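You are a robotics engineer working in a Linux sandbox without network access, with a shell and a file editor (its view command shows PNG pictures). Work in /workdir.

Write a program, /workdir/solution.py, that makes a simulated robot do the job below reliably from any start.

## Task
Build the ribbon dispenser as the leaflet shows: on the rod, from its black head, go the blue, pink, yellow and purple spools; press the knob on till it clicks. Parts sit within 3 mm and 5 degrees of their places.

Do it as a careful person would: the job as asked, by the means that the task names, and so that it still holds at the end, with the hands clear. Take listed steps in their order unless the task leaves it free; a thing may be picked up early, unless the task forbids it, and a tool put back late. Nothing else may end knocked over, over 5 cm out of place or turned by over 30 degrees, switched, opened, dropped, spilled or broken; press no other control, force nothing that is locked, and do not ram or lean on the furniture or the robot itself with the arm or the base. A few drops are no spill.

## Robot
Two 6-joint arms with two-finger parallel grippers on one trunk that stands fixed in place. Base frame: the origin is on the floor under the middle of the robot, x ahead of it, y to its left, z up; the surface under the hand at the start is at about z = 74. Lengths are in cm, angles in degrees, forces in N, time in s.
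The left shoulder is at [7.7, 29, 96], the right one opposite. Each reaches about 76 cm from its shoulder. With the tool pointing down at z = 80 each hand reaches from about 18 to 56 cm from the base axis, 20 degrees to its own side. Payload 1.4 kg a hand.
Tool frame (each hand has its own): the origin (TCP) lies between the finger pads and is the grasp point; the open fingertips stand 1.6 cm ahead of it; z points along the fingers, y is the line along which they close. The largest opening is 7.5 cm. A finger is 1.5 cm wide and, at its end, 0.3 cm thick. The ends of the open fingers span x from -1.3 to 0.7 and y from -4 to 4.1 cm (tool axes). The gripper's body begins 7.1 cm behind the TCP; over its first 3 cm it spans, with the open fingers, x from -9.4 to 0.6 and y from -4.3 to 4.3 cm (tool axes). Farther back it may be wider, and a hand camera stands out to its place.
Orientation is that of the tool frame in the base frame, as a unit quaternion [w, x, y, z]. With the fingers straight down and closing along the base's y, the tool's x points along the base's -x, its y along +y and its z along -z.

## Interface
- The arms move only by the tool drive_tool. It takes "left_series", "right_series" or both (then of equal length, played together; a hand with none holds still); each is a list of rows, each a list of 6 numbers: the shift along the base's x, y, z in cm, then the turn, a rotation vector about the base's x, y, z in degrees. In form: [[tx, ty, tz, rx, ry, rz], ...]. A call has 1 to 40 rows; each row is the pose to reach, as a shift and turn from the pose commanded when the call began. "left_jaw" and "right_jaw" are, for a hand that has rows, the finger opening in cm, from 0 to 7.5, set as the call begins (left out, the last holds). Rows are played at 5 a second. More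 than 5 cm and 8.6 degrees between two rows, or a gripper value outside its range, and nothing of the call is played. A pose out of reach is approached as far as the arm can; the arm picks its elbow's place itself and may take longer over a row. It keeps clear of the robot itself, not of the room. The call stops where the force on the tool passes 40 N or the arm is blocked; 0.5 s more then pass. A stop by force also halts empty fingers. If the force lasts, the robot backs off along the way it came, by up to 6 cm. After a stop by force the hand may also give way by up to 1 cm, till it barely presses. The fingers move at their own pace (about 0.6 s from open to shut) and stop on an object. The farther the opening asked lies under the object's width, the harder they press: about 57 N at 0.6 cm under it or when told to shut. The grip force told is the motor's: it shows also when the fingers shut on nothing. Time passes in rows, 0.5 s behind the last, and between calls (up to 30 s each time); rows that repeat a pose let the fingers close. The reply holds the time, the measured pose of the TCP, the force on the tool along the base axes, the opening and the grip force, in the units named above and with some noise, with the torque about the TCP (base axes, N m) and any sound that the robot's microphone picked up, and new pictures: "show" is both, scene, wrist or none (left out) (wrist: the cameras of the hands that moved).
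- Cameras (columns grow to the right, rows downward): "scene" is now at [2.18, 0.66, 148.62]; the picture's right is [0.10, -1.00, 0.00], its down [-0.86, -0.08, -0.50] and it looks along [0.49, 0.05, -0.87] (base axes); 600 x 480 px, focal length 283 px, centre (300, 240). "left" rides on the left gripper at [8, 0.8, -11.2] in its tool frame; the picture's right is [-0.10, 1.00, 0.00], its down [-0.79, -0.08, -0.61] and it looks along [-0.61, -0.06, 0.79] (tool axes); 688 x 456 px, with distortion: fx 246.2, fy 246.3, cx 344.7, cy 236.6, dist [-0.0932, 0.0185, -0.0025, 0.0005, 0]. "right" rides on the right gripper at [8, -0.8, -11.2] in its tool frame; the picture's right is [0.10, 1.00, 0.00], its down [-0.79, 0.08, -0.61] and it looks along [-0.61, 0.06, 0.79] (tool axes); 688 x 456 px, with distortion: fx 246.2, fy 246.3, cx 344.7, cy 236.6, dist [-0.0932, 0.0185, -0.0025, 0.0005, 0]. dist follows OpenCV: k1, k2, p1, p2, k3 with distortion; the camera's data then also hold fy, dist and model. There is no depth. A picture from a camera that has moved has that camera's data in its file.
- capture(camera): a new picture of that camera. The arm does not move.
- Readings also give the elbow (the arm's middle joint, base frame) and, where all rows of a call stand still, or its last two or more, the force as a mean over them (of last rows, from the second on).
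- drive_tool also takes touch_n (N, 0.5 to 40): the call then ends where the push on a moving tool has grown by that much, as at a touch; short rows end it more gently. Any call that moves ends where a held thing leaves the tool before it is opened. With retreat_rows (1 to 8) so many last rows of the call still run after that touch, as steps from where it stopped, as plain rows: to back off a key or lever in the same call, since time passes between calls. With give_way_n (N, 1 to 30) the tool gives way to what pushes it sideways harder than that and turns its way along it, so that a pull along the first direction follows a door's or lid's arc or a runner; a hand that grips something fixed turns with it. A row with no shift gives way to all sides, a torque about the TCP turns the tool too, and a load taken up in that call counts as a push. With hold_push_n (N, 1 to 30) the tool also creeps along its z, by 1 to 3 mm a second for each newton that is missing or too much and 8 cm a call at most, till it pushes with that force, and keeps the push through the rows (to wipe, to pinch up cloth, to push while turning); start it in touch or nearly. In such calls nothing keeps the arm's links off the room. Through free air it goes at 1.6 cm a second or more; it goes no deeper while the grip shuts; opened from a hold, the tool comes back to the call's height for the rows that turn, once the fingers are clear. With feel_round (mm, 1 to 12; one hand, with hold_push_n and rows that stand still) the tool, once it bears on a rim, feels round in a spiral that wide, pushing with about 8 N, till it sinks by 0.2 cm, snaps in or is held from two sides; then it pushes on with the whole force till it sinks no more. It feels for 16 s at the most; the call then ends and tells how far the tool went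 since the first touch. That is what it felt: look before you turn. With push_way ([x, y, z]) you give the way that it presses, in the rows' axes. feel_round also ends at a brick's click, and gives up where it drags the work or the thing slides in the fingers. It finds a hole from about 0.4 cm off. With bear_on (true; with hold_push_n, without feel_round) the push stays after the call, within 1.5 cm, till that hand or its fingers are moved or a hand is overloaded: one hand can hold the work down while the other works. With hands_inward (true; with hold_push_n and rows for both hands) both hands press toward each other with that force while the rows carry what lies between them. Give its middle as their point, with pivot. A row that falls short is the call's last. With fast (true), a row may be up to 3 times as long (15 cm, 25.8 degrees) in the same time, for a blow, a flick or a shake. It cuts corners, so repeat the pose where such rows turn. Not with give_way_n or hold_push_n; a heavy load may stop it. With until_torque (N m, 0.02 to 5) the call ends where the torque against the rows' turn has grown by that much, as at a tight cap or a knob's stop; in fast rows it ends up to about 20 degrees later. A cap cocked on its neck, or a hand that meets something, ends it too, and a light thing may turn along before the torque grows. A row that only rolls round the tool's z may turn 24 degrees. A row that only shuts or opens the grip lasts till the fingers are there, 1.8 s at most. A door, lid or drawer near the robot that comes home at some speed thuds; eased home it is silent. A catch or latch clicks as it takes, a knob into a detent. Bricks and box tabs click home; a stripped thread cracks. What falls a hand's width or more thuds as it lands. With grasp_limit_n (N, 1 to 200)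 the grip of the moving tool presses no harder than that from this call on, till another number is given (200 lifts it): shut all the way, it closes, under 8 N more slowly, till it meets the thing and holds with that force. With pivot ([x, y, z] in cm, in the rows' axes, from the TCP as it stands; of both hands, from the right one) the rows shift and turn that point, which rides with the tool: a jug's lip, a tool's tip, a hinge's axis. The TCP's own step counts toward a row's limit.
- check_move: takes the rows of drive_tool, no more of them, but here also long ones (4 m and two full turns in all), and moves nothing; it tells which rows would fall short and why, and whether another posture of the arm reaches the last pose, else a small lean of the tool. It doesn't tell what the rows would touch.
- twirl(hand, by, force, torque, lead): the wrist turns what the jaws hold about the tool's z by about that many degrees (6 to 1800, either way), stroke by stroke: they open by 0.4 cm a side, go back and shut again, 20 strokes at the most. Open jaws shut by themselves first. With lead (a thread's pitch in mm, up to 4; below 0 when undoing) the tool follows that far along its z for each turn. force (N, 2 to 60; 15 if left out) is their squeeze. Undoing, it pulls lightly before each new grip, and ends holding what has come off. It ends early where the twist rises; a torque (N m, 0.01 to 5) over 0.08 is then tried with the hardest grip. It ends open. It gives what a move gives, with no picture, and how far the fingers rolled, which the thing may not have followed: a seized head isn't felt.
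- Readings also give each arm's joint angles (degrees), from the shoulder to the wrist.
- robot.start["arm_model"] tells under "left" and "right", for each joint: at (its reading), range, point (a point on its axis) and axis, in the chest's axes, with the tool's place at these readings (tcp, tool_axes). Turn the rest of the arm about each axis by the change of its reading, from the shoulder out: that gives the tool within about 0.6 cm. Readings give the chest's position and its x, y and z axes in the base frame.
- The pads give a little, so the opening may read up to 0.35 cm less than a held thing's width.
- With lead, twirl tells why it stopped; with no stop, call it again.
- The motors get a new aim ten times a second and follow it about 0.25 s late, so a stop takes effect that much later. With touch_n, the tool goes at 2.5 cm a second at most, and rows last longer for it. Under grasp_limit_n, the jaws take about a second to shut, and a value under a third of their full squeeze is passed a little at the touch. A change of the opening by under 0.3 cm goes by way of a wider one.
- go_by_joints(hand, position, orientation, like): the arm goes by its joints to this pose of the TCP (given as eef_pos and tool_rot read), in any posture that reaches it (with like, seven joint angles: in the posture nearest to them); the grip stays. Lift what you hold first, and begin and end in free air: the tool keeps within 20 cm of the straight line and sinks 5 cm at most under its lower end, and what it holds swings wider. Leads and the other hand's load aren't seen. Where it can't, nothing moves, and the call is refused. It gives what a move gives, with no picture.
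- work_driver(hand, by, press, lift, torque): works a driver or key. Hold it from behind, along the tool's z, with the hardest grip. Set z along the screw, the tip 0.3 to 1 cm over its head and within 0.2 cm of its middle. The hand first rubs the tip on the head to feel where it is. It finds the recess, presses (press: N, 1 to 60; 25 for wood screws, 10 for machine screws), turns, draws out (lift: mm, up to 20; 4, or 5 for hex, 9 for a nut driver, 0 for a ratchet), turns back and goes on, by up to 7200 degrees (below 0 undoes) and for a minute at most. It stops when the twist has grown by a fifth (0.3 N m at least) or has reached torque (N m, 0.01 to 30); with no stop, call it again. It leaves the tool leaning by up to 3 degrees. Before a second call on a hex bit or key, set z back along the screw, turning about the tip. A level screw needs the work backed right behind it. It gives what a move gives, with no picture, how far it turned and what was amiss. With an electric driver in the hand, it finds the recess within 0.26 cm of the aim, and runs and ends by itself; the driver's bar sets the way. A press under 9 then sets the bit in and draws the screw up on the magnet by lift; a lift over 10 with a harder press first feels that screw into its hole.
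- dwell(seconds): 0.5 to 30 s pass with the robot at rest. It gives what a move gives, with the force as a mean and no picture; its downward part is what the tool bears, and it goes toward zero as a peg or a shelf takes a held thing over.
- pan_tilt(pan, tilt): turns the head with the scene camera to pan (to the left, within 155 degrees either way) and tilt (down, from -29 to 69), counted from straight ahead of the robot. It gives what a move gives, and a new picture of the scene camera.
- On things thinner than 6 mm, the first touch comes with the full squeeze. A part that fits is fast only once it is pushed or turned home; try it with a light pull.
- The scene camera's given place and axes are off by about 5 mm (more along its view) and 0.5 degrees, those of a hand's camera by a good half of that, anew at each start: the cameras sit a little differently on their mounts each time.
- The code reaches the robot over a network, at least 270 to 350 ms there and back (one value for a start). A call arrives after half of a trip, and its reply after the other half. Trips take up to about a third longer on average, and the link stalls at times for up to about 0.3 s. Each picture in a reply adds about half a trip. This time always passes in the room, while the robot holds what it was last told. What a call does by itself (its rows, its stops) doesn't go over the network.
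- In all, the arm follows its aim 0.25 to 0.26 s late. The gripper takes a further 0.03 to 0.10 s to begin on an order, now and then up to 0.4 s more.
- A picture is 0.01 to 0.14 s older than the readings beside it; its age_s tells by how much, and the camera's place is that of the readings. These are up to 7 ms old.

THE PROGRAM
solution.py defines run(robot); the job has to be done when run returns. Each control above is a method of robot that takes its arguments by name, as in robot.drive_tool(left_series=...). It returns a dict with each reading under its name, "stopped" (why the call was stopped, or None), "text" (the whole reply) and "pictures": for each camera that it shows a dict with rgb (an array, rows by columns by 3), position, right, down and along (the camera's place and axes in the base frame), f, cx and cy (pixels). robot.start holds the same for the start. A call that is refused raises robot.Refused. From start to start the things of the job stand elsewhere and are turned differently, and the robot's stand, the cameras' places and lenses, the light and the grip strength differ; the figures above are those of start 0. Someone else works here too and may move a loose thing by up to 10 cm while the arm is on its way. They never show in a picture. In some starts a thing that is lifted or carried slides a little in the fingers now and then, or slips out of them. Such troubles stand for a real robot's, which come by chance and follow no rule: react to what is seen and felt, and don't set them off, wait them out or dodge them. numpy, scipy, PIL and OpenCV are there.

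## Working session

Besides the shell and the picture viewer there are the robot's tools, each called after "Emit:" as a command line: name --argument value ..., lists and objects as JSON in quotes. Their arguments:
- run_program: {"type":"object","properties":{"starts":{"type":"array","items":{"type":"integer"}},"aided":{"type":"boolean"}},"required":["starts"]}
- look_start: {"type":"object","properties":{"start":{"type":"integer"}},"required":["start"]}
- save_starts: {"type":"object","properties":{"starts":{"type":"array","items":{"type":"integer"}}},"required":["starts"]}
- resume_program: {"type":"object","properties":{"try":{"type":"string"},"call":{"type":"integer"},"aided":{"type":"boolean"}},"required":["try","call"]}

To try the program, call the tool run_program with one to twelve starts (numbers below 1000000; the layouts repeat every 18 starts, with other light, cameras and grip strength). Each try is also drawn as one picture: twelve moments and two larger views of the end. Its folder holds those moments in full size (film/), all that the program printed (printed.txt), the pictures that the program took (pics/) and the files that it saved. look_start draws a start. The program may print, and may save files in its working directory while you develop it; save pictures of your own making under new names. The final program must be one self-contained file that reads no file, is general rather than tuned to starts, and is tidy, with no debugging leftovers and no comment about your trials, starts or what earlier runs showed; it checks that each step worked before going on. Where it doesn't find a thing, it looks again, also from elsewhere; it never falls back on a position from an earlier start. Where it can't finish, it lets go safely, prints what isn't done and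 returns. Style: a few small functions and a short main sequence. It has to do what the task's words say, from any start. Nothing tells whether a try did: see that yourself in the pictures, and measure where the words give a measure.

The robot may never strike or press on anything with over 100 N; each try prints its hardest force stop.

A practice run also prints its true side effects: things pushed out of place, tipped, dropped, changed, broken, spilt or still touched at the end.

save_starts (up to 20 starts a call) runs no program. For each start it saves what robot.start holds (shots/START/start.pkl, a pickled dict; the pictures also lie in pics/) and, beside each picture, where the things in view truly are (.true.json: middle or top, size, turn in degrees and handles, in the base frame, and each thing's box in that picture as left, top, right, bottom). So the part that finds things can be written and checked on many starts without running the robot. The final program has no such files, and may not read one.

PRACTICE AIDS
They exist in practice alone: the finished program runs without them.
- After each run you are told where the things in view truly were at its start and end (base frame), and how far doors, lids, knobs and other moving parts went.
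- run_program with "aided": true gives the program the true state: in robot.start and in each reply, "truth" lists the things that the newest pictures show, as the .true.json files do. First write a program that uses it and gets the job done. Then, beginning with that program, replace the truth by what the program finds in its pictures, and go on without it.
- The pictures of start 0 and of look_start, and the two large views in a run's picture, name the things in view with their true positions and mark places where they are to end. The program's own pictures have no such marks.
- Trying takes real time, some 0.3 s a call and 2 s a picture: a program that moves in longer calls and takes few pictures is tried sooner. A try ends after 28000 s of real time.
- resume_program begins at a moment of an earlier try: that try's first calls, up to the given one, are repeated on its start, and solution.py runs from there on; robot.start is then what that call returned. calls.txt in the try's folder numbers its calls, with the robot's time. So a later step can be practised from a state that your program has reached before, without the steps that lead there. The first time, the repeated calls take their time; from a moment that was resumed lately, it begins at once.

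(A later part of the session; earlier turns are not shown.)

```bash
cd /workdir; cat src/i_handle.py src/k_main.py
```

```text
# ---------------------------------------------------------------- handling parts

def nearest(part, goal):
    """Of the poses in which the part looks as it does at the goal, the one that takes the least turn."""
    now = part.pose
    pose = max((goal @ twin for twin in part.twins), key=lambda twin: np.sum(twin[:3, :3] * now[:3, :3]))
    return pose @ turn(z=swing(pose[:3, 0], now[:3, 0], pose[:3, 2])) if len(part.twins) > 4 else pose


def miss(part, goal):
    """The shift and turn that would take the part to the goal."""
    return between(part.pose, nearest(part, goal))


def is_at(part, goal, length, degrees):
    off = miss(part, goal)
    return norm(off[:3]) < length and norm(off[3:]) < degrees


def is_missing(part):
    return part.match < 0.22 and lacks(part)


def reach_round(job, part, hold, looks):
    """Brings the open fingers round the part, looking on the way, and tells where the tool should then be."""
    arm, planned = hold.arm, part.pose
    for _ in range(looks):
        job.look(arm, part)
        off = between(planned, part.pose)
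        if norm(off[:3]) > 1.0 or norm(off[3:]) > 14 or (is_missing(part) and part.parent is not job.base):
            raise Trouble(f"the {part.name} is no longer where it was")
        goal = part.pose @ inv(planned) @ hold.pose
        if arm.reach(goal) < -0.5:
            raise Trouble(f"the {part.name} is out of reach")
        if norm(goal[:3, 3] - arm.tool.place) > 0.12:
            arm.move(goal, 0.7, exact=True)
    return goal


def close_on(job, part, hold, looks):
    """Grips the part. If that fails, a loose part has to be looked for again."""
    arm = hold.arm
    try:
        goal = reach_round(job, part, hold, looks)
        if norm(goal[:3, 3] - arm.tool.place) < 0.6:
            arm.grip(0)
        if abs(arm.width - hold.grip.width + 0.2) > 0.55:
            arm.grip(hold.grip.opening)
            raise Trouble(f"the fingers missed the {part.name}")
    except Trouble:
        if part.parent is job.board:
            job.lose(part)
        raise
    centred = shift(*arm.tool.pose[:3, 1] * ((arm.tool.place - goal[:3, 3]) @ arm.tool.pose[:3, 1]))
    job.scene.put(part, arm.tool, centred @ part.pose, ((0.15, 0.08, 0.15), (0.7, 3, 0.7)), arm.tool.pose)
    arm.held, arm.hold, part.pinched = part, hold._replace(pose=arm.tool.pose), arm.width


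def pick(job, part, hold):
    if hold.arm.held is not part:
        job.other(hold.arm).park()
        hold.arm.travel(drawn_up(hold.pose, 5), jaw=hold.grip.opening)
        close_on(job, part, hold, 2)


def carry(job, arm, goal):
    """Takes the held part to a pose of the tool, and sees how it sits in the fingers there."""
    arm.travel(goal)
    job.scene.loosen(arm.held, ((0.25, 0.02, 0.25), (0.2, 5, 0.2)), arm.tool.pose)
    job.look(arm, arm.held)
    if is_missing(arm.held):
        raise Trouble(f"the {arm.held.name} is not seen in the fingers")


def guide(arm, goal, free=False, sway=0.0, pivot=0.0):
    """Moves the held part straight to the goal; with sway, it rocks by so many degrees on the way."""
    tool = nearest(arm.held, goal) @ inv(arm.held.local)
    if sway:
        arm.wriggle(tool, sway, pivot)
    arm.move(tool, 0.5, exact=True, free=free)


def align(job, arm, frame, local, length, degrees, eyes=None, free=True):
    """Moves the held part to a pose in that frame, again and again till the hands' cameras show it there."""
    part = arm.held
    for _ in range(4):
        guide(arm, frame.pose @ local, free)
        job.scene.loosen(part, ((0.05, 0.02, 0.05), (0.2, 1, 0.2)), arm.tool.pose)
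        for eye in eyes or [arm]:
            job.look(eye, *([part] if eye is arm else [arm.tool, part]))
        if is_at(part, frame.pose @ local, length, degrees):
            break


def release(arm):
    """Opens the fingers a little, and leaves the part on what is under it."""
    arm.let_go()
    arm.grip(arm.width + 1.3)


def withdraw(arm):
    arm.clear = drawn_up(arm.tool.pose, 5)
    arm.move(arm.clear, 0.6)


def regrip(job, part, first, down, up):
    """Picks the part up, lays it down in another way and, if there is a hold for that, takes it again."""
    lying, arm = down.pose @ inv(down.grip.tool), down.arm
    pick(job, part, first)
    carry(job, arm, shift(z=2) @ down.pose)
    align(job, arm, job.floor, shift(z=0.5) @ lying, 0.4, 2 if part in job.uprights else 4)
    guide(arm, lying)
    release(arm)
    job.scene.put(part, job.board, lying @ inv(down.grip.let_go), (0.3, 4))
    if up and same_pinch(down, up):
        arm.move(up.pose, 1.2)
        return close_on(job, part, up, 1)
    withdraw(arm)
    if up:
        pick(job, part, up)


def ever_closer(job):
    """Lets the hand come nearer to other things from round to round, and in the last ones brush them."""
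    try:
        for job.least_room in (0.3, -0.2, -1.2):
            yield
    finally:
        job.least_room = 0.3


def plan(job, part, goal, aside, arms):
    """The holds by which the part comes into a hand, and those in which it can then be set at the goal."""
    for _ in ever_closer(job):
        held = {(arm, arm.hold.grip): arm.hold for arm in job.arms if arm.held is part}
        starts = held or holds(job, part, part.pose, itertools.product(job.arms, part.grips))
        ends = holds(job, part, goal, itertools.product(arms, part.grips), aside)
        both = [key for key in starts if key in ends]
        if both:
            return [starts[min(both, key=lambda key: starts[key].cost + ends[key].cost)]], ends
        if not held and not any(hold.cost < 4.5 for hold in starts.values()):
            starts |= holds(job, part, part.pose, itertools.product(job.arms, part.odd_grips))
        way = starts and ends and stopover(job, part, best_of(starts, 160 // len(part.twins) + 5), ends)
        if way:
            return way, ends
    raise Trouble(f"there is no way to grip the {part.name}")


def fetch(job, part, home, rise, aside=0.0, arms=None):
    """Takes the part to that far above and to the left of a place in the base, and tells which hand holds it."""
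    for thing in filter(job.is_lost, [job.base, *job.parts]):
        if not find(job, thing) and thing in (job.base, part):
            raise Trouble(f"the {thing.name} was not found")
    for _ in range(3):
        planned = job.base.pose
        way, ends = plan(job, part, planned @ home, aside * planned[:3, 1], arms or job.arms)
        (pick if len(way) == 1 else regrip)(job, part, *way)
        if way[-1]:
            end = ends[way[-1].arm, way[-1].grip]
            end.arm.bound_for = [end.pose]
            carry(job, end.arm, job.base.pose @ shift(0, aside, rise) @ inv(planned) @ end.pose)
            return end.arm
    raise Trouble(f"the {part.name} cannot be taken as it must be held")


def take_hold(job, part, arms, ways):
    """Grips a part where it sits, and tells with which hand."""
    for _ in ever_closer(job):
        for hold in best_of(holds(job, part, part.pose, itertools.product(arms, ways)), 1).values():
            pick(job, part, hold)
            return hold.arm
    raise Trouble(f"no hand has room for the {part.name}")


def back_off(arm):
    """Takes the hand back to where it last was in free air; the fingers keep only what they carry."""
    if not arm.held:
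        arm.grip(arm.width + 1.0)
    arm.move(drawn_up(arm.tool.pose, 3) if arm.clear is None else arm.clear, 0.5)


def put_back(job, arm):
    """Lays the held part down where the hand took it."""
    arm.travel(drawn_up(arm.hold.pose, 3))
    arm.play(arm.line(arm.hold.pose, 0.3), touch_n=8)
    release(arm)
    withdraw(arm)
# ---------------------------------------------------------------- the whole job

def recover(job, keep):
    """Gets both hands clear after a step went wrong; unless told to keep it, a hand lays down what it holds."""
    for arm in job.arms:
        with contextlib.suppress(Trouble, job.robot.Refused):
            back_off(arm)
        with contextlib.suppress(Trouble, job.robot.Refused):
            if arm.held and not keep:
                put_back(job, arm)
            arm.park()


def persist(job, task, *arguments):
    """Tries a task several times, and tells whether it worked."""
    for keep in (True, True, False, True, True, False):
        try:
            task(job, *arguments)
            return True
        except (Trouble, job.robot.Refused) as trouble:
            print(f"{task.__name__}: {trouble}")
            recover(job, keep)
    return False


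def run(robot):
    job = Job(robot)
    steps = [("finding the kit", survey),
             *((f"the {side} upright", set_upright, part) for side, part in zip(("right", "left"), job.uprights)),
             *((f"the {part.name}", set_spool, part) for part in job.spools),
             ("the spools' spacing", space_spools),
             ("the rod", set_rod, job.rod),
             ("the knob", set_knob, job.knob),
             ("the spools' spacing on the rod", space_spools),
             ("the handle", set_handle, job.handle),
             ("the last check of the spools", space_spools)]
    while steps and persist(job, *steps[0][1:]):
        steps.pop(0)
    recover(job, keep=False)
    print("Not done: " + ", ".join(name for name, *_ in steps) if steps else "The dispenser is built.")
```

```bash
cd /workdir; cat src/e_arm.py src/f_job.py
```

```text
class Trouble(Exception):
    """A step went wrong and may be tried again."""


STICTION = np.array([0.2, 0.35, -0.45, 0.5, 0.5, 0.5])  # how far each joint may rest off its command
GIRTH = (5, 5, 6, 4, 4, 3.5)  # the arm's radius at each joint
DOWN = turn(0, 180)


class Arm:
    """One arm. It takes true poses, and learns from its camera how they differ from its readings."""

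    def __init__(self, job, side):
        start, scene = job.robot.start, job.scene
        self.job, self.side, self.sign = job, side, 1 if side == "left" else -1
        self.chain = Chain(start["arm_model"][side], pose_of(start["chest position"], start["chest axes"]))
        self.aim = self.pose_in(start)
        mount = inv(self.aim) @ camera_pose(start["pictures"][side])
        self.reading = scene.add("reading", None, self.aim)
        self.tool = scene.add(side + " hand", self.reading, np.eye(4), palm_shape(mount), (0.7, 3.2))
        self.camera = scene.add("camera", self.tool, mount, doubt=(0.3, 0.3))
        self.fingers = [scene.add("finger", self.tool, np.eye(4), finger_shape(s)) for s in (1, -1)]
        self.held, self.lessons, self.weights, self.leftover = None, [], np.zeros(21), np.zeros(6)
        self.width, self.force, self.checks = None, None, 0
        self.hold, self.bound_for = None, []  # how it took its last part, and where it is to go with it
        self.clear = self.aim  # where it last was in free air
        self.read(start)
        scene.fit(self.camera, Picture(start["pictures"][side]), [self.camera], tries=12)  # on its own fingers

    def pose_in(self, reply):
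        w, *xyz = reply[self.side + "_tool_rot"]
        return pose_of(reply[self.side + "_eef_pos"], Rotation.from_quat([*xyz, w]).as_matrix().T)

    def read(self, reply):
        before, self.reading.local = self.reading.local, self.pose_in(reply)
        self.tool.local = inv(self.reading.local) @ moved(self.reading.local, self.error(self.reading.local))
        way = between(before, self.reading.local)
        way = min(norm(way[:3]) + 0.3 * norm(way[3:]), 15)
        self.job.scene.loosen(self.tool, (0.04 + 0.02 * way, 0.15 + 0.05 * way))
        self.width = reply[self.side + "_width"]
        self.force = np.array(reply.get(self.side + "_mean force", reply[self.side + "_ft_force"]))
        for finger, side in zip(self.fingers, (1, -1)):
            finger.local, finger.pinched = shift(y=side * self.width / 2), bool(self.held)

    def causes(self, reading):
        """How joint offsets, sag, and offsets at the tool and at the shoulder would displace the tool."""
        slopes = self.chain.slopes(self.chain.nearest(reading))
        lever = reading[:3, :3] @ (-4.4, 0, -11)
        load = (np.degrees(slopes[2]) + np.cross(slopes[3:].T, lever)[:, 2]) * (0, 0.012, 0.012, 0.06, 0.08, 0)
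        at_tool = np.vstack([reading[:3, :3], np.zeros((3, 3))])
        return np.hstack([slopes * (0.3, 0.2, 0.5, 2, 1.5, 3), slopes * load, 0.25 * at_tool,
                          np.diag([0.7, 0.7, 0.4, 0.5, 0.5, 0.5])])

    def error(self, reading):
        return self.causes(reading) @ self.weights + self.leftover

    def learn(self):
        """Takes in where the last picture has shown the tool to be."""
        causes, error = self.causes(self.reading.pose), between(self.reading.pose, self.tool.pose)
        self.lessons = [old for old in self.lessons if norm(old[0] - causes) > 0.4] + [(causes, error)]
        noise = np.array([0.1, 0.1, 0.1, 0.25, 0.25, 0.25])
        rows = np.vstack([c / noise[:, None] for c, _ in self.lessons])
        wanted = np.hstack([e / noise for _, e in self.lessons])
        self.weights = np.linalg.solve(rows.T @ rows + np.eye(rows.shape[1]), rows.T @ wanted)
        self.leftover = error - causes @ self.weights

    def command(self, pose):
        """The reading at which the tool truly has this pose."""
        return moved(pose, -self.error(moved(pose, -self.error(pose))))

    def reach(self, pose):
        """Degrees left to the nearest joint limit."""
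        margin = self.chain.solve(pose)[1]
        return self.chain.solve(moved(pose, -self.error(pose)))[1] if abs(margin) < 15 else margin

    def body(self, pose):
        """The whole arm at that pose of the tool, as balls: rows of middle and radius."""
        links = self.chain.links(self.chain.nearest(pose))
        joints = [np.r_[apply(link, point), radius] for link, point, radius in zip(links, self.chain.points, GIRTH)]
        hand = np.vstack([self.tool.skin, *(apply(finger.local, finger.skin) for finger in self.fingers)])[::5]
        return np.vstack([*(np.linspace(a, b, 9) for a, b in itertools.pairwise(joints[1:])),
                          np.c_[apply(pose, hand), np.zeros(len(hand))]])

    def leeway(self, pose):
        """How far the arm would be from the other one, both where that is and where it is bound for."""
        other, own = self.job.other(self), self.body(self.command(pose))
        poses = [other.aim] + [other.command(goal) for goal in other.bound_for if other.held]
        theirs = np.vstack([other.body(at) for at in poses])
        return (cdist(own[:, :3], theirs[:, :3]) - own[:, 3:] - theirs[:, 3]).min()

    def play(self, commands, jaw=None, **options):
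        """Drives through the commands, and tells whether something has kept the arm from their end."""
        if jaw is not None:
            options[self.side + "_jaw"] = float(np.clip(jaw, 0, 7.5))
        for _ in range(4 + len(commands) // 40):
            options[self.side + "_series"] = [between(self.aim, command).tolist() for command in commands[:40]]
            reply = self.job.call("drive_tool", **options)
            short = re.search(r"out of reach.*?(\d+)", reply["text"])
            played = int(short[1]) if short else len(commands[:40])
            self.aim, commands = commands[played - 1], commands[played:]
            off = between(self.aim, self.reading.pose)
            if reply["stopped"] or short or "hold_push_n" in options or norm(off[:3]) > 1.0 or norm(off[3:]) > 2.5:
                self.aim, self.checks = self.reading.pose, 0
            self.check_hold()
            crowded = "meet the other arm" in reply["text"]
            self.job.elbow_room += 1.5 * crowded
            if reply["stopped"] or crowded:
                return True
            if not commands:
                return False
        return norm(between(self.aim, commands[-1]) / (1, 1, 1, 3, 3, 3)) > 1

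    def drive(self, commands, jaw=None):
        if self.play(commands, jaw):
            raise Trouble(f"the {self.side} arm was stopped")

    def check_hold(self):
        if self.held and self.width < self.held.pinched - 0.45:
            part = self.let_go()
            self.job.lose(part)
            raise Trouble(f"the {part.name} slipped out of the fingers")

    def let_go(self):
        part, self.held = self.held, None
        self.job.scene.put(part, self.job.board, part.pose, (0.1, 1.5))
        return part

    def line(self, goal, pace):
        """Commands along the straight way to the goal, so many cm apart."""
        way = between(self.aim, self.command(goal))
        count = int(max(norm(way[:3]), norm(way[3:]) / 2.7) / pace) + 1
        return [moved(self.aim, way * (k + 1) / count) for k in range(count)]

    def quiver(self, command):
        """Shakes the command by about the joints' stiction, so that the joints come to the middle of it."""
        shake = self.chain.slopes(self.chain.nearest(command)) @ STICTION
        return [moved(command, shake * size * (-1) ** k) for k, size in enumerate(np.linspace(1.7, 0.5, 8))]

    def move(self, goal, pace=1.0, exact=False, free=True):
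        """Goes straight to the goal. An exact move through free air also shows where the command truly lies."""
        commands = self.line(goal, pace)
        self.drive(commands + (self.quiver(commands[-1]) if exact else []) + commands[-1:])
        if exact and free and norm(self.force) < 3.6:
            self.checks = min(self.checks + 1, 6)
            self.aim = moved(self.aim, between(self.aim, self.reading.pose) / (self.checks + 0.2))

    def wriggle(self, goal, sway, pivot):
        """Creeps to the goal and rocks the held part about a point on its axis, so that its end finds its mate."""
        way, part = between(self.aim, self.command(goal)), self.held.local @ shift(z=pivot)
        rocks = [turn(z=17 * k) @ turn(sway * np.sin(k * np.pi / 2)) @ turn(z=-17 * k) for k in range(33)]
        self.drive([moved(self.aim, way * (k + 1) / 33) @ part @ rock @ inv(part) for k, rock in enumerate(rocks)])

    def grip(self, jaw, **options):
        self.play([self.aim] * 2, jaw, **options)

    def travel(self, goal, jaw=None):
        """Goes to the goal: straight up, across by the joints at the lowest height that is clear, and down."""
        ends, ways = (self.aim, self.command(goal)), []
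        lowest = min(end[2, 3] for end in ends)
        for height in np.arange(lowest, max(lowest + 1, self.job.board.place[2] + 25), 2.0):
            up, down = ([self.chain.nearest(shift(z=z) @ end) for z in np.linspace(0, max(height - end[2, 3], 0), 6)]
                        for end in ends)
            across = self.by_joints([up[-1], down[-1]])
            room = min(self.job.room(self, moved(c, self.error(c)), max(self.width, jaw or 0), slack=1.0) for c in across)
            ways.append((room, self.by_joints(up) + across + self.by_joints(down[::-1])))
            if room > 1.5:
                break
        self.clear = None
        self.drive(max(ways, key=lambda way: way[0])[1] + [self.chain.pose(down[0])] * 3, jaw)
        self.clear, self.checks = goal, min(self.checks, 0.4)

    def by_joints(self, stops):
        """Commands that lead through these sets of joint angles, and slow down toward both ends."""
        lengths = [0]
        for a, b in zip(stops, stops[1:]):
            speeds = [self.chain.slopes(joints) @ (b - a) for joints in (a, (a + b) / 2, b)]
            lengths.append(lengths[-1] + 1e-6 + max(max(norm(s[:3]) / 2.0, norm(s[3:]) / 5.5) for s in speeds))
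        even = np.linspace(0, 1, int(lengths[-1]) + (4 if lengths[-1] > 0.01 else 2))[1:]
        eased = (even - 0.06 * np.sin(2 * np.pi * even)) * lengths[-1]
        return [self.chain.pose(np.array([np.interp(at, lengths, joint) for joint in np.transpose(stops)])) for at in eased]

    def park(self):
        """Takes the hand to its own side, out of the scene camera's view of the board."""
        goal = shift(*self.chain.points[0][:2] + (19, 13 * self.sign), self.chain.points[1][2]) @ turn(y=-10) @ DOWN
        if not self.held and norm(self.tool.place - goal[:3, 3]) > 4:
            self.travel(goal)


def camera_pose(data):
    return pose_of(data["position"], [data["right"], data["down"], data["along"]])
# ---------------------------------------------------------------- knowing where things are

def spins(degrees):
    return [turn(z=z) for z in np.arange(0, 360, degrees)]


ROUND = spins(7.5)
HALF_TURN = spins(180)
NOWHERE = shift(z=-1000)
PLATE = (16.3, 84.8)  # the x and z of the edge of the robot's mounting plate, from which the hands are kept
RESTING = ((0.4, 0.4, 0.05), (1, 1, 4))  # the doubt about a thing that lies on a level surface


def lacks(thing, share=0.35):
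    """Whether the last picture should show the thing, and clearly less than that share of its edges is there."""
    return thing.shown * (share - thing.match) > 4.5


class Grip:
    """A way to hold a part: the tool's pose in the part's frame, and how the part is tipped when it is let go."""

    def __init__(self, cost, tool, width, let_go, spare=1.6):
        self.cost, self.tool, self.width, self.let_go, self.opening = cost, tool, width, let_go, width + spare


def grips(width, at, tilts, back=0.0, cost=0.0, let_go=np.eye(4)):
    """Grips of a part, the best first: tilted about the line on which the fingers close, and drawn back."""
    return [Grip(cost + 0.25 * k, at @ turn(y=-tilt) @ DOWN @ shift(z=-back), width, let_go)
            for k, tilt in enumerate(tilts)]


def tipped(x, z, degrees):
    """A part tipped over one of its edges, from where it settles by itself when it is let go."""
    return shift(x, 0, z) @ turn(y=degrees) @ shift(-x, 0, -z)


def odd_grips(width, places, back, let_go=np.eye(4)):
    """Grips from all round with the fingers only just open, for a part that has fallen."""
    return [Grip(4, at @ turn(y=tilt) @ DOWN @ shift(z=-back), width, let_go, 0.9)
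            for at in places for tilt in range(0, 360, 20)]


class Job:
    """The robot, and what it knows of the kit."""

    def __init__(self, robot):
        self.robot, self.scene, self.sounds, self.pictures = robot, Scene(), "", {}
        self.elbow_room, self.least_room = 2.8, 0.3  # how far the arms keep apart, and a hand from things
        self.floor = self.scene.add("floor", None, np.eye(4))
        self.head = self.scene.add("head", None, np.eye(4))
        self.camera = self.scene.add("camera", self.head, np.eye(4), doubt=((0.3, 0.3, 0.7), 0.4))
        self.board = self.scene.add("board", self.floor, NOWHERE, board_shape())
        self.around = self.scene.add("surroundings", self.board, np.eye(4), surroundings_shape())
        self.base = self.scene.add("base", self.floor, NOWHERE, base_shape())
        flat, on_side, on_edge, over, across = np.eye(4), turn(90), turn(y=90), turn(180), turn(z=90)
        self.uprights = [self.part("upright", upright_shape(), shift(0, y, SLOT_FLOOR), HALF_TURN,
                                   [on_side, flat, on_edge],
                                   grips(1.0, shift(z=7), (10, 20, 0, 30, 40, 48))
                                   + grips(1.0, shift(z=6.8), (56, 64), 1.2, 2.5)
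                                   + grips(5.0, shift(z=6.5) @ across, (52, 60, -42), 1.5, 3),
                                   odd_grips(1.0, [shift(z=z) for z in (1.6, 3, 5.9, 7.3)], 1.3)
                                   + odd_grips(5.0, [shift(z=z) @ across for z in (1.8, 4.4, 7)], 1.5))
                         for y in (-SLOT_Y, SLOT_Y)]
        self.spools = [self.part(colour + " spool", spool_shape(colour), shift(0, y, CRADLE_Z) @ on_side,
                                 ROUND + [over @ spin for spin in ROUND], [flat, on_side],
                                 grips(5.2, flat, (44, 48, 40, 52), 0.9, 0, tipped(2.6, -1.3, -16))
                                 + grips(5.2, shift(z=-0.5), (108, 115, 100, 92, 122, 128), 1.0)
                                 + grips(5.2, shift(z=-0.3), (92,), 1.1, 1.5),
                                 odd_grips(5.2, [flat], 1.1) + odd_grips(2.6, [on_side], 2.0)[:1])
                       for colour, y in zip(COLOURS, SPOOL_YS)]
        self.rod = self.part("rod", rod_shape(), shift(0, HEAD_Y, AXIS_Z) @ on_side, ROUND, [turn(93.5)],
                             grips(2.38, shift(z=-1.1), (-118, -105, -90), 0.7)
                             + grips(2.38, shift(z=-1.4), (137, 141, 105, 90), 0.8, 0.5),
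                             odd_grips(2.38, [shift(z=-0.9)], 0.9) + odd_grips(0.8, [shift(z=z) for z in (3, 6, 9)], 1.35))
        self.knob = self.part("knob", knob_shape(), shift(0, KNOB_Y, AXIS_Z) @ on_side, ROUND, [flat, over, on_side],
                              grips(2.4, shift(z=0.4), (-30, -25, -33, 48), 0.75)
                              + grips(2.4, shift(z=0.4), (-40, -45), 0.9, 1.5)
                              + grips(2.4, flat, (-132, -136), 1.2, 2, tipped(-1.2, 0.9, -17)),
                              odd_grips(2.4, [flat], 1.2) + odd_grips(1.8, [on_side], 1.0)[:1])
        self.handle = self.part("handle", handle_shape(), shift(z=HANDLE_Z),
                                HALF_TURN + [over @ spin for spin in HALF_TURN], [flat],
                                grips(2.0, shift(z=-0.25) @ across, (15, 0, -15), 1.65)
                                + grips(2.0, shift(z=-0.05) @ across, (30, 42), 1.65, 0.5)
                                + grips(2.0, shift(y=-3, z=-0.05) @ across, (30, 42), 1.65, 1.5),
                                odd_grips(2.0, [shift(y=y) @ across for y in (0, 3, -3, 6, -6)], 1.5)
                                + odd_grips(1.2, [shift(y=y) @ on_edge @ across for y in (0, 4, -4)], 1.2,
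                                            tipped(1, -0.6, 45)))
        self.parts = [*self.uprights, *self.spools, self.rod, self.knob, self.handle]
        self.arms = self.left, self.right = Arm(self, "left"), Arm(self, "right")

    def part(self, name, shape, home, twins, rests, usual_grips, other_grips):
        """A part, its place in the base, the turns that leave it looking the same and the ways in which it can lie."""
        part = self.scene.add(name, self.floor, NOWHERE, shape)
        part.home, part.twins, part.rests, part.grips, part.odd_grips = home, twins, rests, usual_grips, other_grips
        return part

    def call(self, control, **arguments):
        reply = getattr(self.robot, control)(**arguments)
        self.sounds += "".join(line for line in reply["text"].splitlines() if line.startswith("heard"))
        if "left_eef_pos" in reply:
            for arm in self.arms:
                arm.read(reply)
        return reply

    def other(self, arm):
        return self.right if arm is self.left else self.left

    def lose(self, part):
        self.scene.put(part, self.floor, NOWHERE, (0, 0))

    def seated(self, parts):
        return [part for part in parts if part.parent is self.base]

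    def is_lost(self, part):
        return part.parent is self.floor

    def look(self, arm, *unsure):
        """Takes a picture with the hand's camera, fits the model to it and follows up what is not as expected."""
        picture = self.pictures[arm.camera] = Picture(self.call("capture", camera=arm.side)["pictures"][arm.side])
        self.scene.loosen(self.base, ((0.02, 0.02, 0), (0, 0, 0.1)))
        for part in self.parts:
            if part.parent is self.board:
                self.scene.loosen(part, (0.01, 0.15))
        self.scene.fit(arm.camera, picture, [arm.tool, *unsure], tries=12)
        if max((thing.match for thing in (self.board, self.base) if thing.shown > 40), default=1) < 0.25:
            self.scene.put(arm.tool, arm.reading, moved(arm.reading.pose, arm.error(arm.reading.pose)), (0.7, 3))
            raise Trouble(f"the {arm.side} camera does not show what it should")
        for thing in [self.base, *self.parts]:
            loose = thing.parent is self.board or (thing.parent is not self.base and thing in unsure)
            if loose and thing.match < 0.3 and (thing.shown > 70 or (thing in unsure and lacks(thing, 0.45))):
                self.follow_up(arm.camera, thing)
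        if self.base.shown > 90 and self.base.match < 0.2:
            if not self.seated(self.parts):
                self.lose(self.base)
            raise Trouble("the base is no longer where it was")
        for each in self.arms:
            each.leftover += between(each.reading.pose, each.tool.pose) - each.error(each.reading.pose)
        arm.learn()
        for part in unsure:
            self.tell_ends(part, arm.camera, picture)

    def tell_ends(self, part, camera, picture):
        """Weighs at which end an upright has its peg or the knob its hole, and turns the model over if need be."""
        if part not in (*self.uprights, self.knob) or part.parent in (self.base, self.floor) or part.right_way_round > 15:
            return
        middle, local = shift(*part.shape[0].skin.mean(0)), part.local
        over = middle @ turn(y=180) @ inv(middle)
        for sign, part.local in ((-1, local @ over), (1, local)):
            edges = Edges(self.scene.frames, camera, picture).measure(4)
            weight = edges.weight * edges.lit * (edges.owner == self.scene.frames.index(part)) * np.isin(edges.solid, (1, 2))
            buried = apply(part.pose, part.skin)[:, 2].min() < self.board.place[2] - 1
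            part.right_way_round += sign * (weight @ (edges.nearest(0 * weight, 2.0)[1] - 0.27) - 20 * buried)
        if part.right_way_round < -4:
            part.right_way_round *= -1
            self.scene.put(part, part.parent, part.pose @ over, (0.15, 2), part.pose @ middle)
            for arm in (arm for arm in self.arms if arm.held is part):
                arm.hold = arm.hold._replace(grip=Grip(4, inv(part.local), arm.hold.grip.width, np.eye(4), 0.9))
                raise Trouble(f"the {part.name} is held the wrong way round")

    def follow_up(self, camera, thing):
        """Looks for a thing that is not where it was: first close by, and then all over the picture."""
        scene, picture, before = self.scene, self.pictures[camera], (thing.local, self.scene.spread.copy())
        lying = thing.parent is self.board
        middle = thing.parent.pose if thing.parent.name.endswith("hand") else shift(*apply(thing.pose, thing.skin.mean(0)))
        scene.loosen(thing, ((0.8, 0.8, 0), (0, 0, 8)) if thing is self.base else (0.5, 8), middle)
        needed = max(0.5, thing.match + 14 / thing.shown)
        if scene.seek(thing, camera, picture, tries=8) > needed or (lying and spot(self, camera, thing, 0.25)):
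            scene.fit(camera, picture)
        else:
            thing.local, scene.spread = before
            if lying and thing is not self.base and thing.match < 0.15:
                self.lose(thing)

    def overview(self, pan=None, tilt=58):
        """Takes a picture with the scene camera, the hands out of its way."""
        for arm in self.arms:
            arm.park()
        pan = np.degrees(np.arctan2(*self.board.place[1::-1])) if pan is None else pan
        data = self.call("pan_tilt", pan=float(pan), tilt=tilt)["pictures"]["scene"]
        self.head.local, self.pictures[self.camera] = camera_pose(data), Picture(data)
        self.scene.loosen(self.camera, (0.1, 0.1))

    def room(self, arm, pose, width, ignore=(), slack=0.0):
        """The hand's least distance from other things, as a multiple of what its errors call for."""
        pieces = [(arm.tool, pose)] + [(f, pose @ shift(y=s * width / 2)) for f, s in zip(arm.fingers, (1, -1))]
        if arm.held and arm.held not in ignore:
            pieces.append((arm.held, pose @ arm.held.local))
        skin, least = np.vstack([apply(at, piece.skin) for piece, at in pieces]), 4.0
        if skin[:, 0].min() < PLATE[0] + 5:
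            least = (apply(arm.command(pose) @ inv(pose), skin)[:, ::2] - PLATE).max(1).min() / 0.4
        if self.other(arm).tool not in ignore:
            least = min(least, (arm.leeway(pose) - self.elbow_room) / 0.7)
        for thing in [self.board, self.around, self.base, *self.parts]:
            if thing is not arm.held and thing not in ignore:
                least = min(least, gap(thing, thing.pose, skin, pose, slack))
                points = apply(thing.pose, thing.skin)
                points = points[((points > skin.min(0) - 3) & (points < skin.max(0) + 3)).all(1)]
                if len(points):
                    least = min(least, *(gap(piece, at, points, pose, slack) for piece, at in pieces))
        return least


def gap(thing, pose, points, tool, slack):
    """The points' least distance from a thing; one unit is 1.5 mm at the TCP and more away from it."""
    own = apply(inv(pose), points)
    near = ((own > thing.skin.min(0) - 3) & (own < thing.skin.max(0) + 3)).all(1)
    if not near.any():
        return np.inf
    distance = np.min([solid.distance(own[near]) for solid in thing.shape], 0) - slack
    return (distance / (0.12 + 0.035 * norm(points[near] - tool[:3, 3], axis=1))).min()
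```

```bash
cd /workdir; cat src/j_steps.py src/h_choose.py
```

```text
# ---------------------------------------------------------------- the leaflet's steps

SLIDING = grips(5.2, shift(z=-0.2), (108, 100, 116, 92, 124), 1.15)  # these touch neither neighbour of a spool


def unsettle(job, share=1.0):
    """Allows for a touch: the base slides, the uprights lean in their slots, and other parts slide between them."""
    job.scene.loosen(job.base, (np.array([0.15, 0.3, 0]) * share, (0, 0, share)))
    for part in job.seated(job.parts):
        if part in job.uprights:
            job.scene.loosen(part, ((0.02, 0, 0.01), (2.5 * share, 0.1, 0.3)), part.pose @ shift(z=0.7))
        else:
            job.scene.loosen(part, ((0.01, 0.2 * share, 0.01), 0.3), job.base.pose @ shift(*part.local[:3, 3]))


def seat(job, part, y=None):
    """Notes that the part sits where the other parts hold it: in its place, or slid along to that y."""
    slid = shift() if y is None else shift(y=y - part.home[1, 3])
    job.scene.put(part, job.base, job.base.pose @ slid @ part.home, (0.03, 0.3))


def stand_by(job, arm, places, yaw, dip, *unsure):
    """Lets a free hand look at places of the base, from the front turned by yaw."""
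    watch(job, arm, apply(job.base.pose, places), rotvec(job.base.pose)[2] + yaw, dip, 21)
    job.look(arm, job.base, *unsure)


def check(job, part, home, length, degrees):
    if is_missing(part) or not is_at(part, job.base.pose @ home, length, degrees):
        raise Trouble(f"the {part.name} is not where it should be")


def leave(job, arm, eyes, home, length):
    """Lets go of the part, draws the hand away, and sees that the part has stayed in its place."""
    part = arm.held
    release(arm)
    withdraw(arm)
    job.scene.put(part, job.board, job.base.pose @ home, (0.12, 1.5))
    unsettle(job, 0.6)
    job.look(eyes, job.base, part)
    check(job, part, home, length, 6)
    seat(job, part, (inv(job.base.pose) @ part.pose)[1, 3] if part not in job.uprights else None)


def dip_in(job, arm, depth):
    """Sweeps a corner of the upright's foot inward into its slot, then along it till the whole foot drops in."""
    part, side = arm.held, -np.sign(arm.held.home[1, 3])
    rim = part.home @ shift(z=BASE_TOP - SLOT_FLOOR)
    end = 1 if arm.reach(job.base.pose @ rim @ shift(0.35) @ turn(y=4) @ inv(part.local)) > 2 else -1
    leaning = turn(-3 * side, 4 * end)
    align(job, arm, job.base, rim @ shift(-0.5 * end, -0.3 * side, 0.6) @ leaning, 0.15, 0.8, [arm, job.other(arm)])
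    for x, y, z, sway in ((-0.5, -0.3, 0, 0), (-0.5, 0.65, -depth, 0.6), (0.35, 0.15, 0.03 - depth, 0.6)):
        guide(arm, job.base.pose @ rim @ shift(x * end, y * side, z) @ leaning, sway=sway, pivot=UPRIGHT_TOP)
    guide(arm, job.base.pose @ rim @ shift(0.25 * end, 0, -0.7), sway=0.6, pivot=UPRIGHT_TOP)
    unsettle(job)
    job.scene.loosen(part, ((0.05, 0.02, 0.05), (0.2, 2.5, 0.2)), arm.tool.pose)
    job.look(job.other(arm), job.base, part)
    return miss(part, job.base.pose @ rim)[2] > 0.38


def set_upright(job, part):
    arm = fetch(job, part, part.home, 3.5)
    helper = job.other(arm)
    stand_by(job, helper, apply(part.home, [(x, -0.6 * arm.sign, 2.5) for x in (-2.5, 0, 2.5)]), 60 * arm.sign, 35, part)
    align(job, arm, job.base, shift(z=2.7) @ part.home, 0.35, 1.5, [arm, helper])
    if not any(dip_in(job, arm, depth) for depth in (0.08, 0.22, -0.05)):
        raise Trouble("the upright does not go into its slot")
    align(job, arm, job.base, shift(z=0.1) @ part.home, 0.4, 4, [helper], free=False)
    check(job, part, part.home, 0.6, 6)
    leave(job, arm, helper, part.home, 0.35)


def set_spool(job, part):
    """Lowers a spool into the free end of the cradle and slides it left; the pink one pushes the blue one home."""
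    y = np.interp(part.home[1, 3], SPOOL_YS[:0:-1], (-4.15, -1.4, 1.55))
    seated = job.seated([spool for spool in job.spools if spool is not part])
    home, beside = shift(y=y - part.home[1, 3]) @ part.home, min((spool.local[1, 3] for spool in seated), default=SLOT_Y)
    aside = np.clip(beside - SPOOL_WIDE - 0.7, -4.25, y) - y
    above = max(aside, -3.6 - y)
    arm = fetch(job, part, home, 7.8, above)
    align(job, arm, job.base, shift(y=above, z=5.8) @ home, 0.3, 2)
    if above > aside:
        align(job, arm, job.base, shift(y=aside, z=5.5) @ home, 0.15, 1.5)
    align(job, arm, job.base, shift(y=aside, z=0.45) @ home, 0.3, 2)
    check(job, part, shift(y=aside, z=0.45) @ home, 0.7, 8)
    guide(arm, job.base.pose @ shift(z=0.15) @ home)
    for count, pushed in enumerate(seated[::-1], 1):
        seat(job, pushed, max(pushed.local[1, 3], y + count * SPOOL_WIDE))
    leave(job, arm, arm, home, 0.7)


def gauge(job, camera, spool):
    """Where along the cradle a spool sits, from where its colour ends toward the middle."""
    y, eye = spool.home[1, 3], apply(inv(job.base.pose), camera.place)
    phases = np.arctan2(eye[2] - CRADLE_Z, eye[0]) + np.linspace(-0.3, 0.7, 24)[:, None]
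    band = 2.55 * np.cos(phases), y - np.sign(y) * np.linspace(0, 2.8, 140), CRADLE_Z + 2.55 * np.sin(phases)
    seen = apply(inv(camera.pose) @ job.base.pose, np.stack(np.broadcast_arrays(*band), -1))
    colours = job.pictures[camera].sample(seen[..., :2] / seen[..., 2:]).mean(0)
    own, neighbour = colours[:25].mean(0), colours[-25:].mean(0)
    if angle((np.log(own + 2) @ TINT)[1:], tint_of(spool.shape[0].paint)[1:]) > 35:
        raise Trouble(f"the {spool.name} is not seen in its place")
    share = (colours ** 1.4 @ np.linalg.pinv([own ** 1.4, neighbour ** 1.4, np.ones(3)]))[:, 0]
    return y - np.sign(y) * (2.8 * np.mean(share > 0.5) - SPOOL_WIDE / 2)


def space_spools(job):
    """Slides the inner spools, and with them the outer ones, till all four are seen in their places."""
    for attempt in range(4):
        job.left.park()
        unsettle(job)
        stand_by(job, job.right, [(-2, y, 7) for y in SPOOL_YS], 0, 40, *job.uprights)
        ys = np.array([gauge(job, job.right.camera, spool) for spool in job.spools])
        for spool, y in zip(job.spools, ys):
            seat(job, spool, y)
        offs = (ys - SPOOL_YS) * np.sign(SPOOL_YS)
        offs[[0, 3]] = np.minimum(offs[[0, 3]], 0)
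        if max(abs(offs)) < 0.13 + 0.03 * attempt:
            return
        outer, inner, side = (0, 1, 1) if abs(offs).argmax() < 2 else (3, 2, -1)
        spool = job.spools[inner]
        arm = take_hold(job, spool, job.arms, SLIDING)
        job.scene.put(spool, arm.tool, job.base.pose @ shift(y=offs[inner] * side) @ spool.home, (0.02, 0.1))
        for beyond in (0.22 * (offs[outer] < -0.1), 0, 0):
            guide(arm, job.base.pose @ shift(y=beyond * side) @ spool.home, free=True)
        release(arm)
        seat(job, spool)
        withdraw(arm)
    raise Trouble("the spools do not stay in their places")


def mouth(job, upright):
    """Where the rod enters an upright; z runs along the line through both holes."""
    right, left = (apply(part.pose, HOLE_Z * Z) for part in job.uprights)
    way = unit(right - left)
    return pose_of(apply(upright.pose, HOLE_Z * Z) - 0.5 * way, [np.cross(Z, way), Z, way])


def feed(job, upright, depth, sway=0.0):
    """Moves the rod's tip to that depth in an upright's hole, and tells where in the hole it is then seen."""
    goal = mouth(job, upright) @ shift(z=depth - ROD_END)
    goal = goal @ shift(z=min((inv(job.base.pose) @ goal)[1, 3] - HEAD_Y, 0))
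    guide(job.left, goal, free=depth < 0 and upright is job.uprights[1], sway=sway)
    unsettle(job)
    for eye in (job.right, job.left):
        job.look(eye, job.base, *job.uprights)
    tip = apply(inv(mouth(job, upright)) @ job.rod.pose, ROD_END * Z)
    if norm(tip[:2]) > 0.7:
        raise Trouble("the rod is out of line")
    return tip


def thread(job, upright):
    """Takes the rod's thin tip, and then the step behind it, through an upright."""
    tip = -Z
    for attempt in range(6):
        if tip[2] < 0.35:
            for _ in range(3):
                if norm(feed(job, upright, -0.4)[:2]) < 0.15:
                    break
            tip = feed(job, upright, 0.8, 1.8 * (attempt > 0))
        else:
            tip = feed(job, upright, 2.2, 1.6)
        if tip[2] > ROD_END - ROD_STEP + 0.35:
            return
    raise Trouble("the rod does not go through an upright")


def set_rod(job, part):
    fetch(job, part, shift(y=0.5) @ part.home, 0, ROD_END + 1, [job.left])
    for yaw, dip in ((30, 58), (0, 22)):
        stand_by(job, job.right, [(-2.6, SLOT_Y, AXIS_Z), (-0.5, 10, 5.7), (-0.5, 14, 5.7)], yaw, dip, part)
    align(job, job.left, job.base, shift(y=ROD_END + 0.6) @ part.home, 0.25, 0.8, job.arms)
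    job.scene.put(part, job.left.tool, part.pose, (0.02, 0.1))
    thread(job, job.uprights[1])
    stand_by(job, job.right, [(0, -7.2, AXIS_Z), (-2.7, -4, AXIS_Z)], 50, 25)
    thread(job, job.uprights[0])
    feed(job, job.uprights[0], 3)
    check(job, part, part.home, 0.6, 4)
    release(job.left)
    seat(job, part)
    withdraw(job.left)


def press_together(job, force):
    """Lets both hands push toward each other, and ease off again."""
    still = [[0.0] * 6] * 8
    for push in (force, 1):
        job.call("drive_tool", left_series=still, right_series=still, hands_inward=True, hold_push_n=push)
    for arm in job.arms:
        arm.aim, arm.checks = arm.reading.pose, 0


def set_knob(job, part):
    """The right hand presses the knob on while the left one holds the rod by its head."""
    fetch(job, part, part.home, 0, -2.4, [job.right])
    unsettle(job)
    stand_by(job, job.left, [(-2.6, -SLOT_Y, AXIS_Z), (-0.3, KNOB_Y, AXIS_Z)], -15, 22, part, job.rod)
    align(job, job.right, job.base, shift(y=-1.8) @ part.home, 0.3, 1.5, [job.right, job.left])
    take_hold(job, job.rod, [job.left], job.rod.grips)
    guide(job.left, job.base.pose @ job.rod.home)
    seat(job, job.left.let_go())
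    job.sounds = ""
    for force, sway in ((7, 0), (10, 1.0), (16, 1.6), (24, 2.2)):
        unsettle(job)
        job.look(job.right, job.base)
        align(job, job.right, job.base, shift(y=-1.45, z=-0.04) @ part.home, 0.1, 1.5)
        guide(job.right, job.base.pose @ shift(y=-0.5, z=-0.04) @ part.home, sway=sway, pivot=ROD_END)
        press_together(job, force)
        if "snap" in job.sounds or "click" in job.sounds:
            break
    else:
        raise Trouble("the knob does not click")
    job.left.grip(job.left.width + 1.3)
    release(job.right)
    seat(job, part)
    for arm in job.arms:
        withdraw(arm)


def on_peg(upright, rise, tilt):
    """The handle's pose in the base with a hole that far above the upright's peg, and tilted about that hole."""
    peg = apply(upright.local, PEG_TOP * Z)
    return shift(*peg + rise * Z) @ turn(tilt) @ shift(0, -np.sign(peg[1]) * SLOT_Y, 0.6)


def set_handle(job, part):
    """Hooks the handle on the peg that leans more, draws that along till the other peg fits, and presses it down."""
    arm = fetch(job, part, part.home, 3.2)
    eyes = [arm, job.other(arm)]
    unsettle(job)
    stand_by(job, eyes[1], [(-1.2, y, HANDLE_Z) for y in (-SLOT_Y, 0, SLOT_Y)], 0, 22, part, *job.uprights)
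    second, first = sorted(job.uprights, key=lambda upright: abs(on_peg(upright, 0, 0)[1, 3]))
    tilt = -4 * np.sign(first.home[1, 3])
    align(job, arm, job.base, on_peg(first, 0.35, tilt), 0.12, 0.8, eyes)
    guide(arm, job.base.pose @ on_peg(first, -0.6, tilt))
    align(job, arm, job.base, on_peg(second, 0.25, tilt), 0.15, 1.2, eyes, free=False)
    guide(arm, job.base.pose @ on_peg(second, -0.7, 0))
    guide(arm, job.base.pose @ shift(z=-0.1) @ part.home)
    unsettle(job)
    job.scene.loosen(part, ((0.2, 0.02, 0.2), (0.2, 4, 0.2)), arm.tool.pose)
    job.look(eyes[1], arm.tool, part, *job.uprights)
    check(job, part, part.home, 0.45, 3)
    leave(job, *eyes, part.home, 0.45)
# ---------------------------------------------------------------- choosing poses

Hold = collections.namedtuple("Hold", "cost pose arm grip")


def drawn_up(pose, far):
    """The tool drawn upward as far as that goes without moving along the line on which the fingers close."""
    return shift(*far * unit(Z - pose[2, 1] * pose[:3, 1])) @ pose


def best_pose(job, arm, options, widths, way, ignore=(), extra=lambda pose: 0):
    """Of the (cost, pose) options, the best for which the arm has reach and room all the way; None if there is none."""
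    reached = []
    for cost, pose in options:
        margin = arm.reach(pose) if pose[2, 2] < -0.3 else -1
        if margin > 0.5:
            margin = min(margin, arm.reach(way(pose)[-1]) + 2)
            reached += [(cost + 3 * np.exp(-margin / 4), pose)] * int(margin > 0.5)
    best = None
    for cost, pose in sorted(reached, key=lambda option: option[0]):
        if best and cost >= best[0]:
            break
        room = job.room(arm, pose, widths[0], ignore)
        if room > job.least_room and not (best and cost + 6 * np.exp(-1.5 * room) >= best[0]):
            room = min(job.room(arm, stop, width, ignore) for stop in [pose, *way(pose)] for width in widths)
            cost += 6 * np.exp(-1.5 * room) + extra(pose)
            if room > job.least_room and (not best or cost < best[0]):
                best = cost, pose
    return best


def hidden(job, arm, pose, places, ignore=()):
    """The share of the places that the hand's camera would not see from that pose of the tool."""
    eye = (pose @ arm.camera.local)[:3, 3]
    others = [frame for frame in job.scene.frames if not any(frame.rides_on(f) for f in (arm.tool, *ignore))]
    return np.mean(cast(others, eye, np.array(places) - eye)[0] < 0.97)


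def watch(job, arm, places, yaw, dip, distance):
    """Takes the hand's camera to where it sees the places, about from that way and that far."""
    def drawback(pose):
        return 2 * np.exp(-job.room(arm, pose, 0, slack=1.0)) + 4 * hidden(job, arm, pose, places)

    options = []
    for turned, dipped, farther, (below, aside) in itertools.product(
            range(-45, 46, 15), (-12, 0, 12, 24), (0, 3, 6, 10, 16), ((14, 0), (26, 0), (8, 28), (8, -28))):
        view = turn(z=yaw + turned) @ turn(y=90 + dip + dipped) @ turn(z=90)
        camera = shift(*np.mean(places, 0)) @ view @ shift(z=-distance - farther) @ turn(-below) @ turn(y=aside)
        options.append((abs(turned) / 30 + abs(dipped) / 25 + farther / 6 + abs(aside) / 60 + abs(below - 14) / 40,
                        camera @ inv(arm.camera.local)))
    best = best_pose(job, arm, options, [0.6], lambda pose: [shift(z=-1) @ pose], extra=drawback)
    if not best:
        raise Trouble(f"the {arm.side} hand has no place to look from")
    arm.travel(best[1], jaw=0.6)


def holds(job, part, pose, ways, aside=np.zeros(3), slant=0.8, letting_go=False):
    """The best way for each hand and grip to hold the part at that pose, coming down that far aside of it."""
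    def way(tool):
        return [drawn_up(tool, 2), *(shift(*aside * share) @ tool for share in (0.2, 0.5, 1) if aside.any()),
                shift(*aside) @ drawn_up(tool, 5)]

    in_cradle = part in job.spools and norm((inv(job.base.pose) @ pose)[::2, 3] - (0, CRADLE_Z)) < 0.6
    ignore = (part, job.right.tool, job.left.tool, *job.seated(job.spools if in_cradle else []))
    found, middle = {}, [apply(pose, part.skin.mean(0))]
    for arm, grip in ways:
        tools = [pose @ twin @ (grip.let_go if letting_go else np.eye(4)) @ grip.tool for twin in part.twins]
        options = [(grip.cost + 2 * abs(tool[2, 1]), tool) for tool in tools if abs(tool[2, 1]) < slant]
        best = best_pose(job, arm, options, (grip.width - 0.3, grip.opening), way, ignore,
                         lambda tool: 0.7 * hidden(job, arm, tool, middle, ignore))
        if best:
            found[arm, grip] = Hold(*best, arm, grip)
    return found


def best_of(found, count):
    return dict(sorted(found.items(), key=lambda item: item[1].cost)[:count])


def free_poses(job, part):
    """The ways in which the part could lie on the board clear of other things, the nearest first."""
    others = [thing for thing in [job.board, job.base, *job.parts] if thing is not part]
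    places = sorted((apply(job.board.pose, (x, y, 0)) for x in (-6.5, -3.5, 0.5, 2.5, 4) for y in range(-30, 31, 3)),
                    key=lambda place: norm(place - part.place) + norm(place - job.base.place) / 2)
    places += [apply(job.board.pose, (-14, y, -BOARD_THICK)) for y in (15, -15, 25, -25, 0)]
    ways = [yaw @ rest for rest in part.rests for yaw in spins(360 if stands_round(part, rest) else 30)]
    if part in job.uprights:
        yield from (job.base.pose @ shift(0, 1.5, 3.5) @ way @ shift(z=-HOLE_Z) for way in ways[:12])  # on the cradle
    for place, way in itertools.product(places, ways):
        pose = rested(job, part, shift(*place) @ way @ shift(*-part.skin.mean(0)))
        points = apply(pose, part.skin)
        level = np.c_[points[:, :2], np.full(len(points), job.board.place[2] + 1.1)]
        x, y, _ = np.abs(apply(inv(job.board.pose), level)).T
        if ((x.max() < 10 and y.max() < 33.5 or x.min() > 11 and x.max() < 17)
                and min(gap(thing, thing.pose, level, pose, 1.0) for thing in others) > 0):
            yield pose


def stopover(job, part, starts, ends):
    """Where to lay the part down for a new grip: the holds to pick it, to lay it down and, if any, to take it again."""
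    best, tried = (np.inf,), 0
    least = sum(min(hold.cost for hold in found.values()) for found in (starts, ends))
    for pose in free_poses(job, part):
        firsts = holds(job, part, pose, starts, slant=0.75 if part is job.handle else 0.2, letting_go=True)
        seconds = firsts and holds(job, part, pose, ends, slant=0.2)
        for a, down in firsts.items():
            onward = [(up.cost + ends[b].cost + 6 * (not same_pinch(down, up)), up) for b, up in seconds.items()]
            cost, up = min(onward, key=lambda way: way[0], default=(job.scene.random.uniform(18, 26), None))
            best = min(best, (starts[a].cost + down.cost + cost, starts[a], down, up), key=lambda way: way[0])
        tried += bool(seconds) + bool(firsts) / 4
        if best[0] < least + 1 + tried / 6:
            break
    return best[1:]


def same_pinch(a, b):
    """Whether one hold turns into the other by a swing about the line on which the fingers close."""
    return (a.arm is b.arm and a.grip.width == b.grip.width and angle(a.pose[:3, 1], b.pose[:3, 1]) < 25
            and norm(a.pose[:3, 3] - b.pose[:3, 3]) < 2.5)
```

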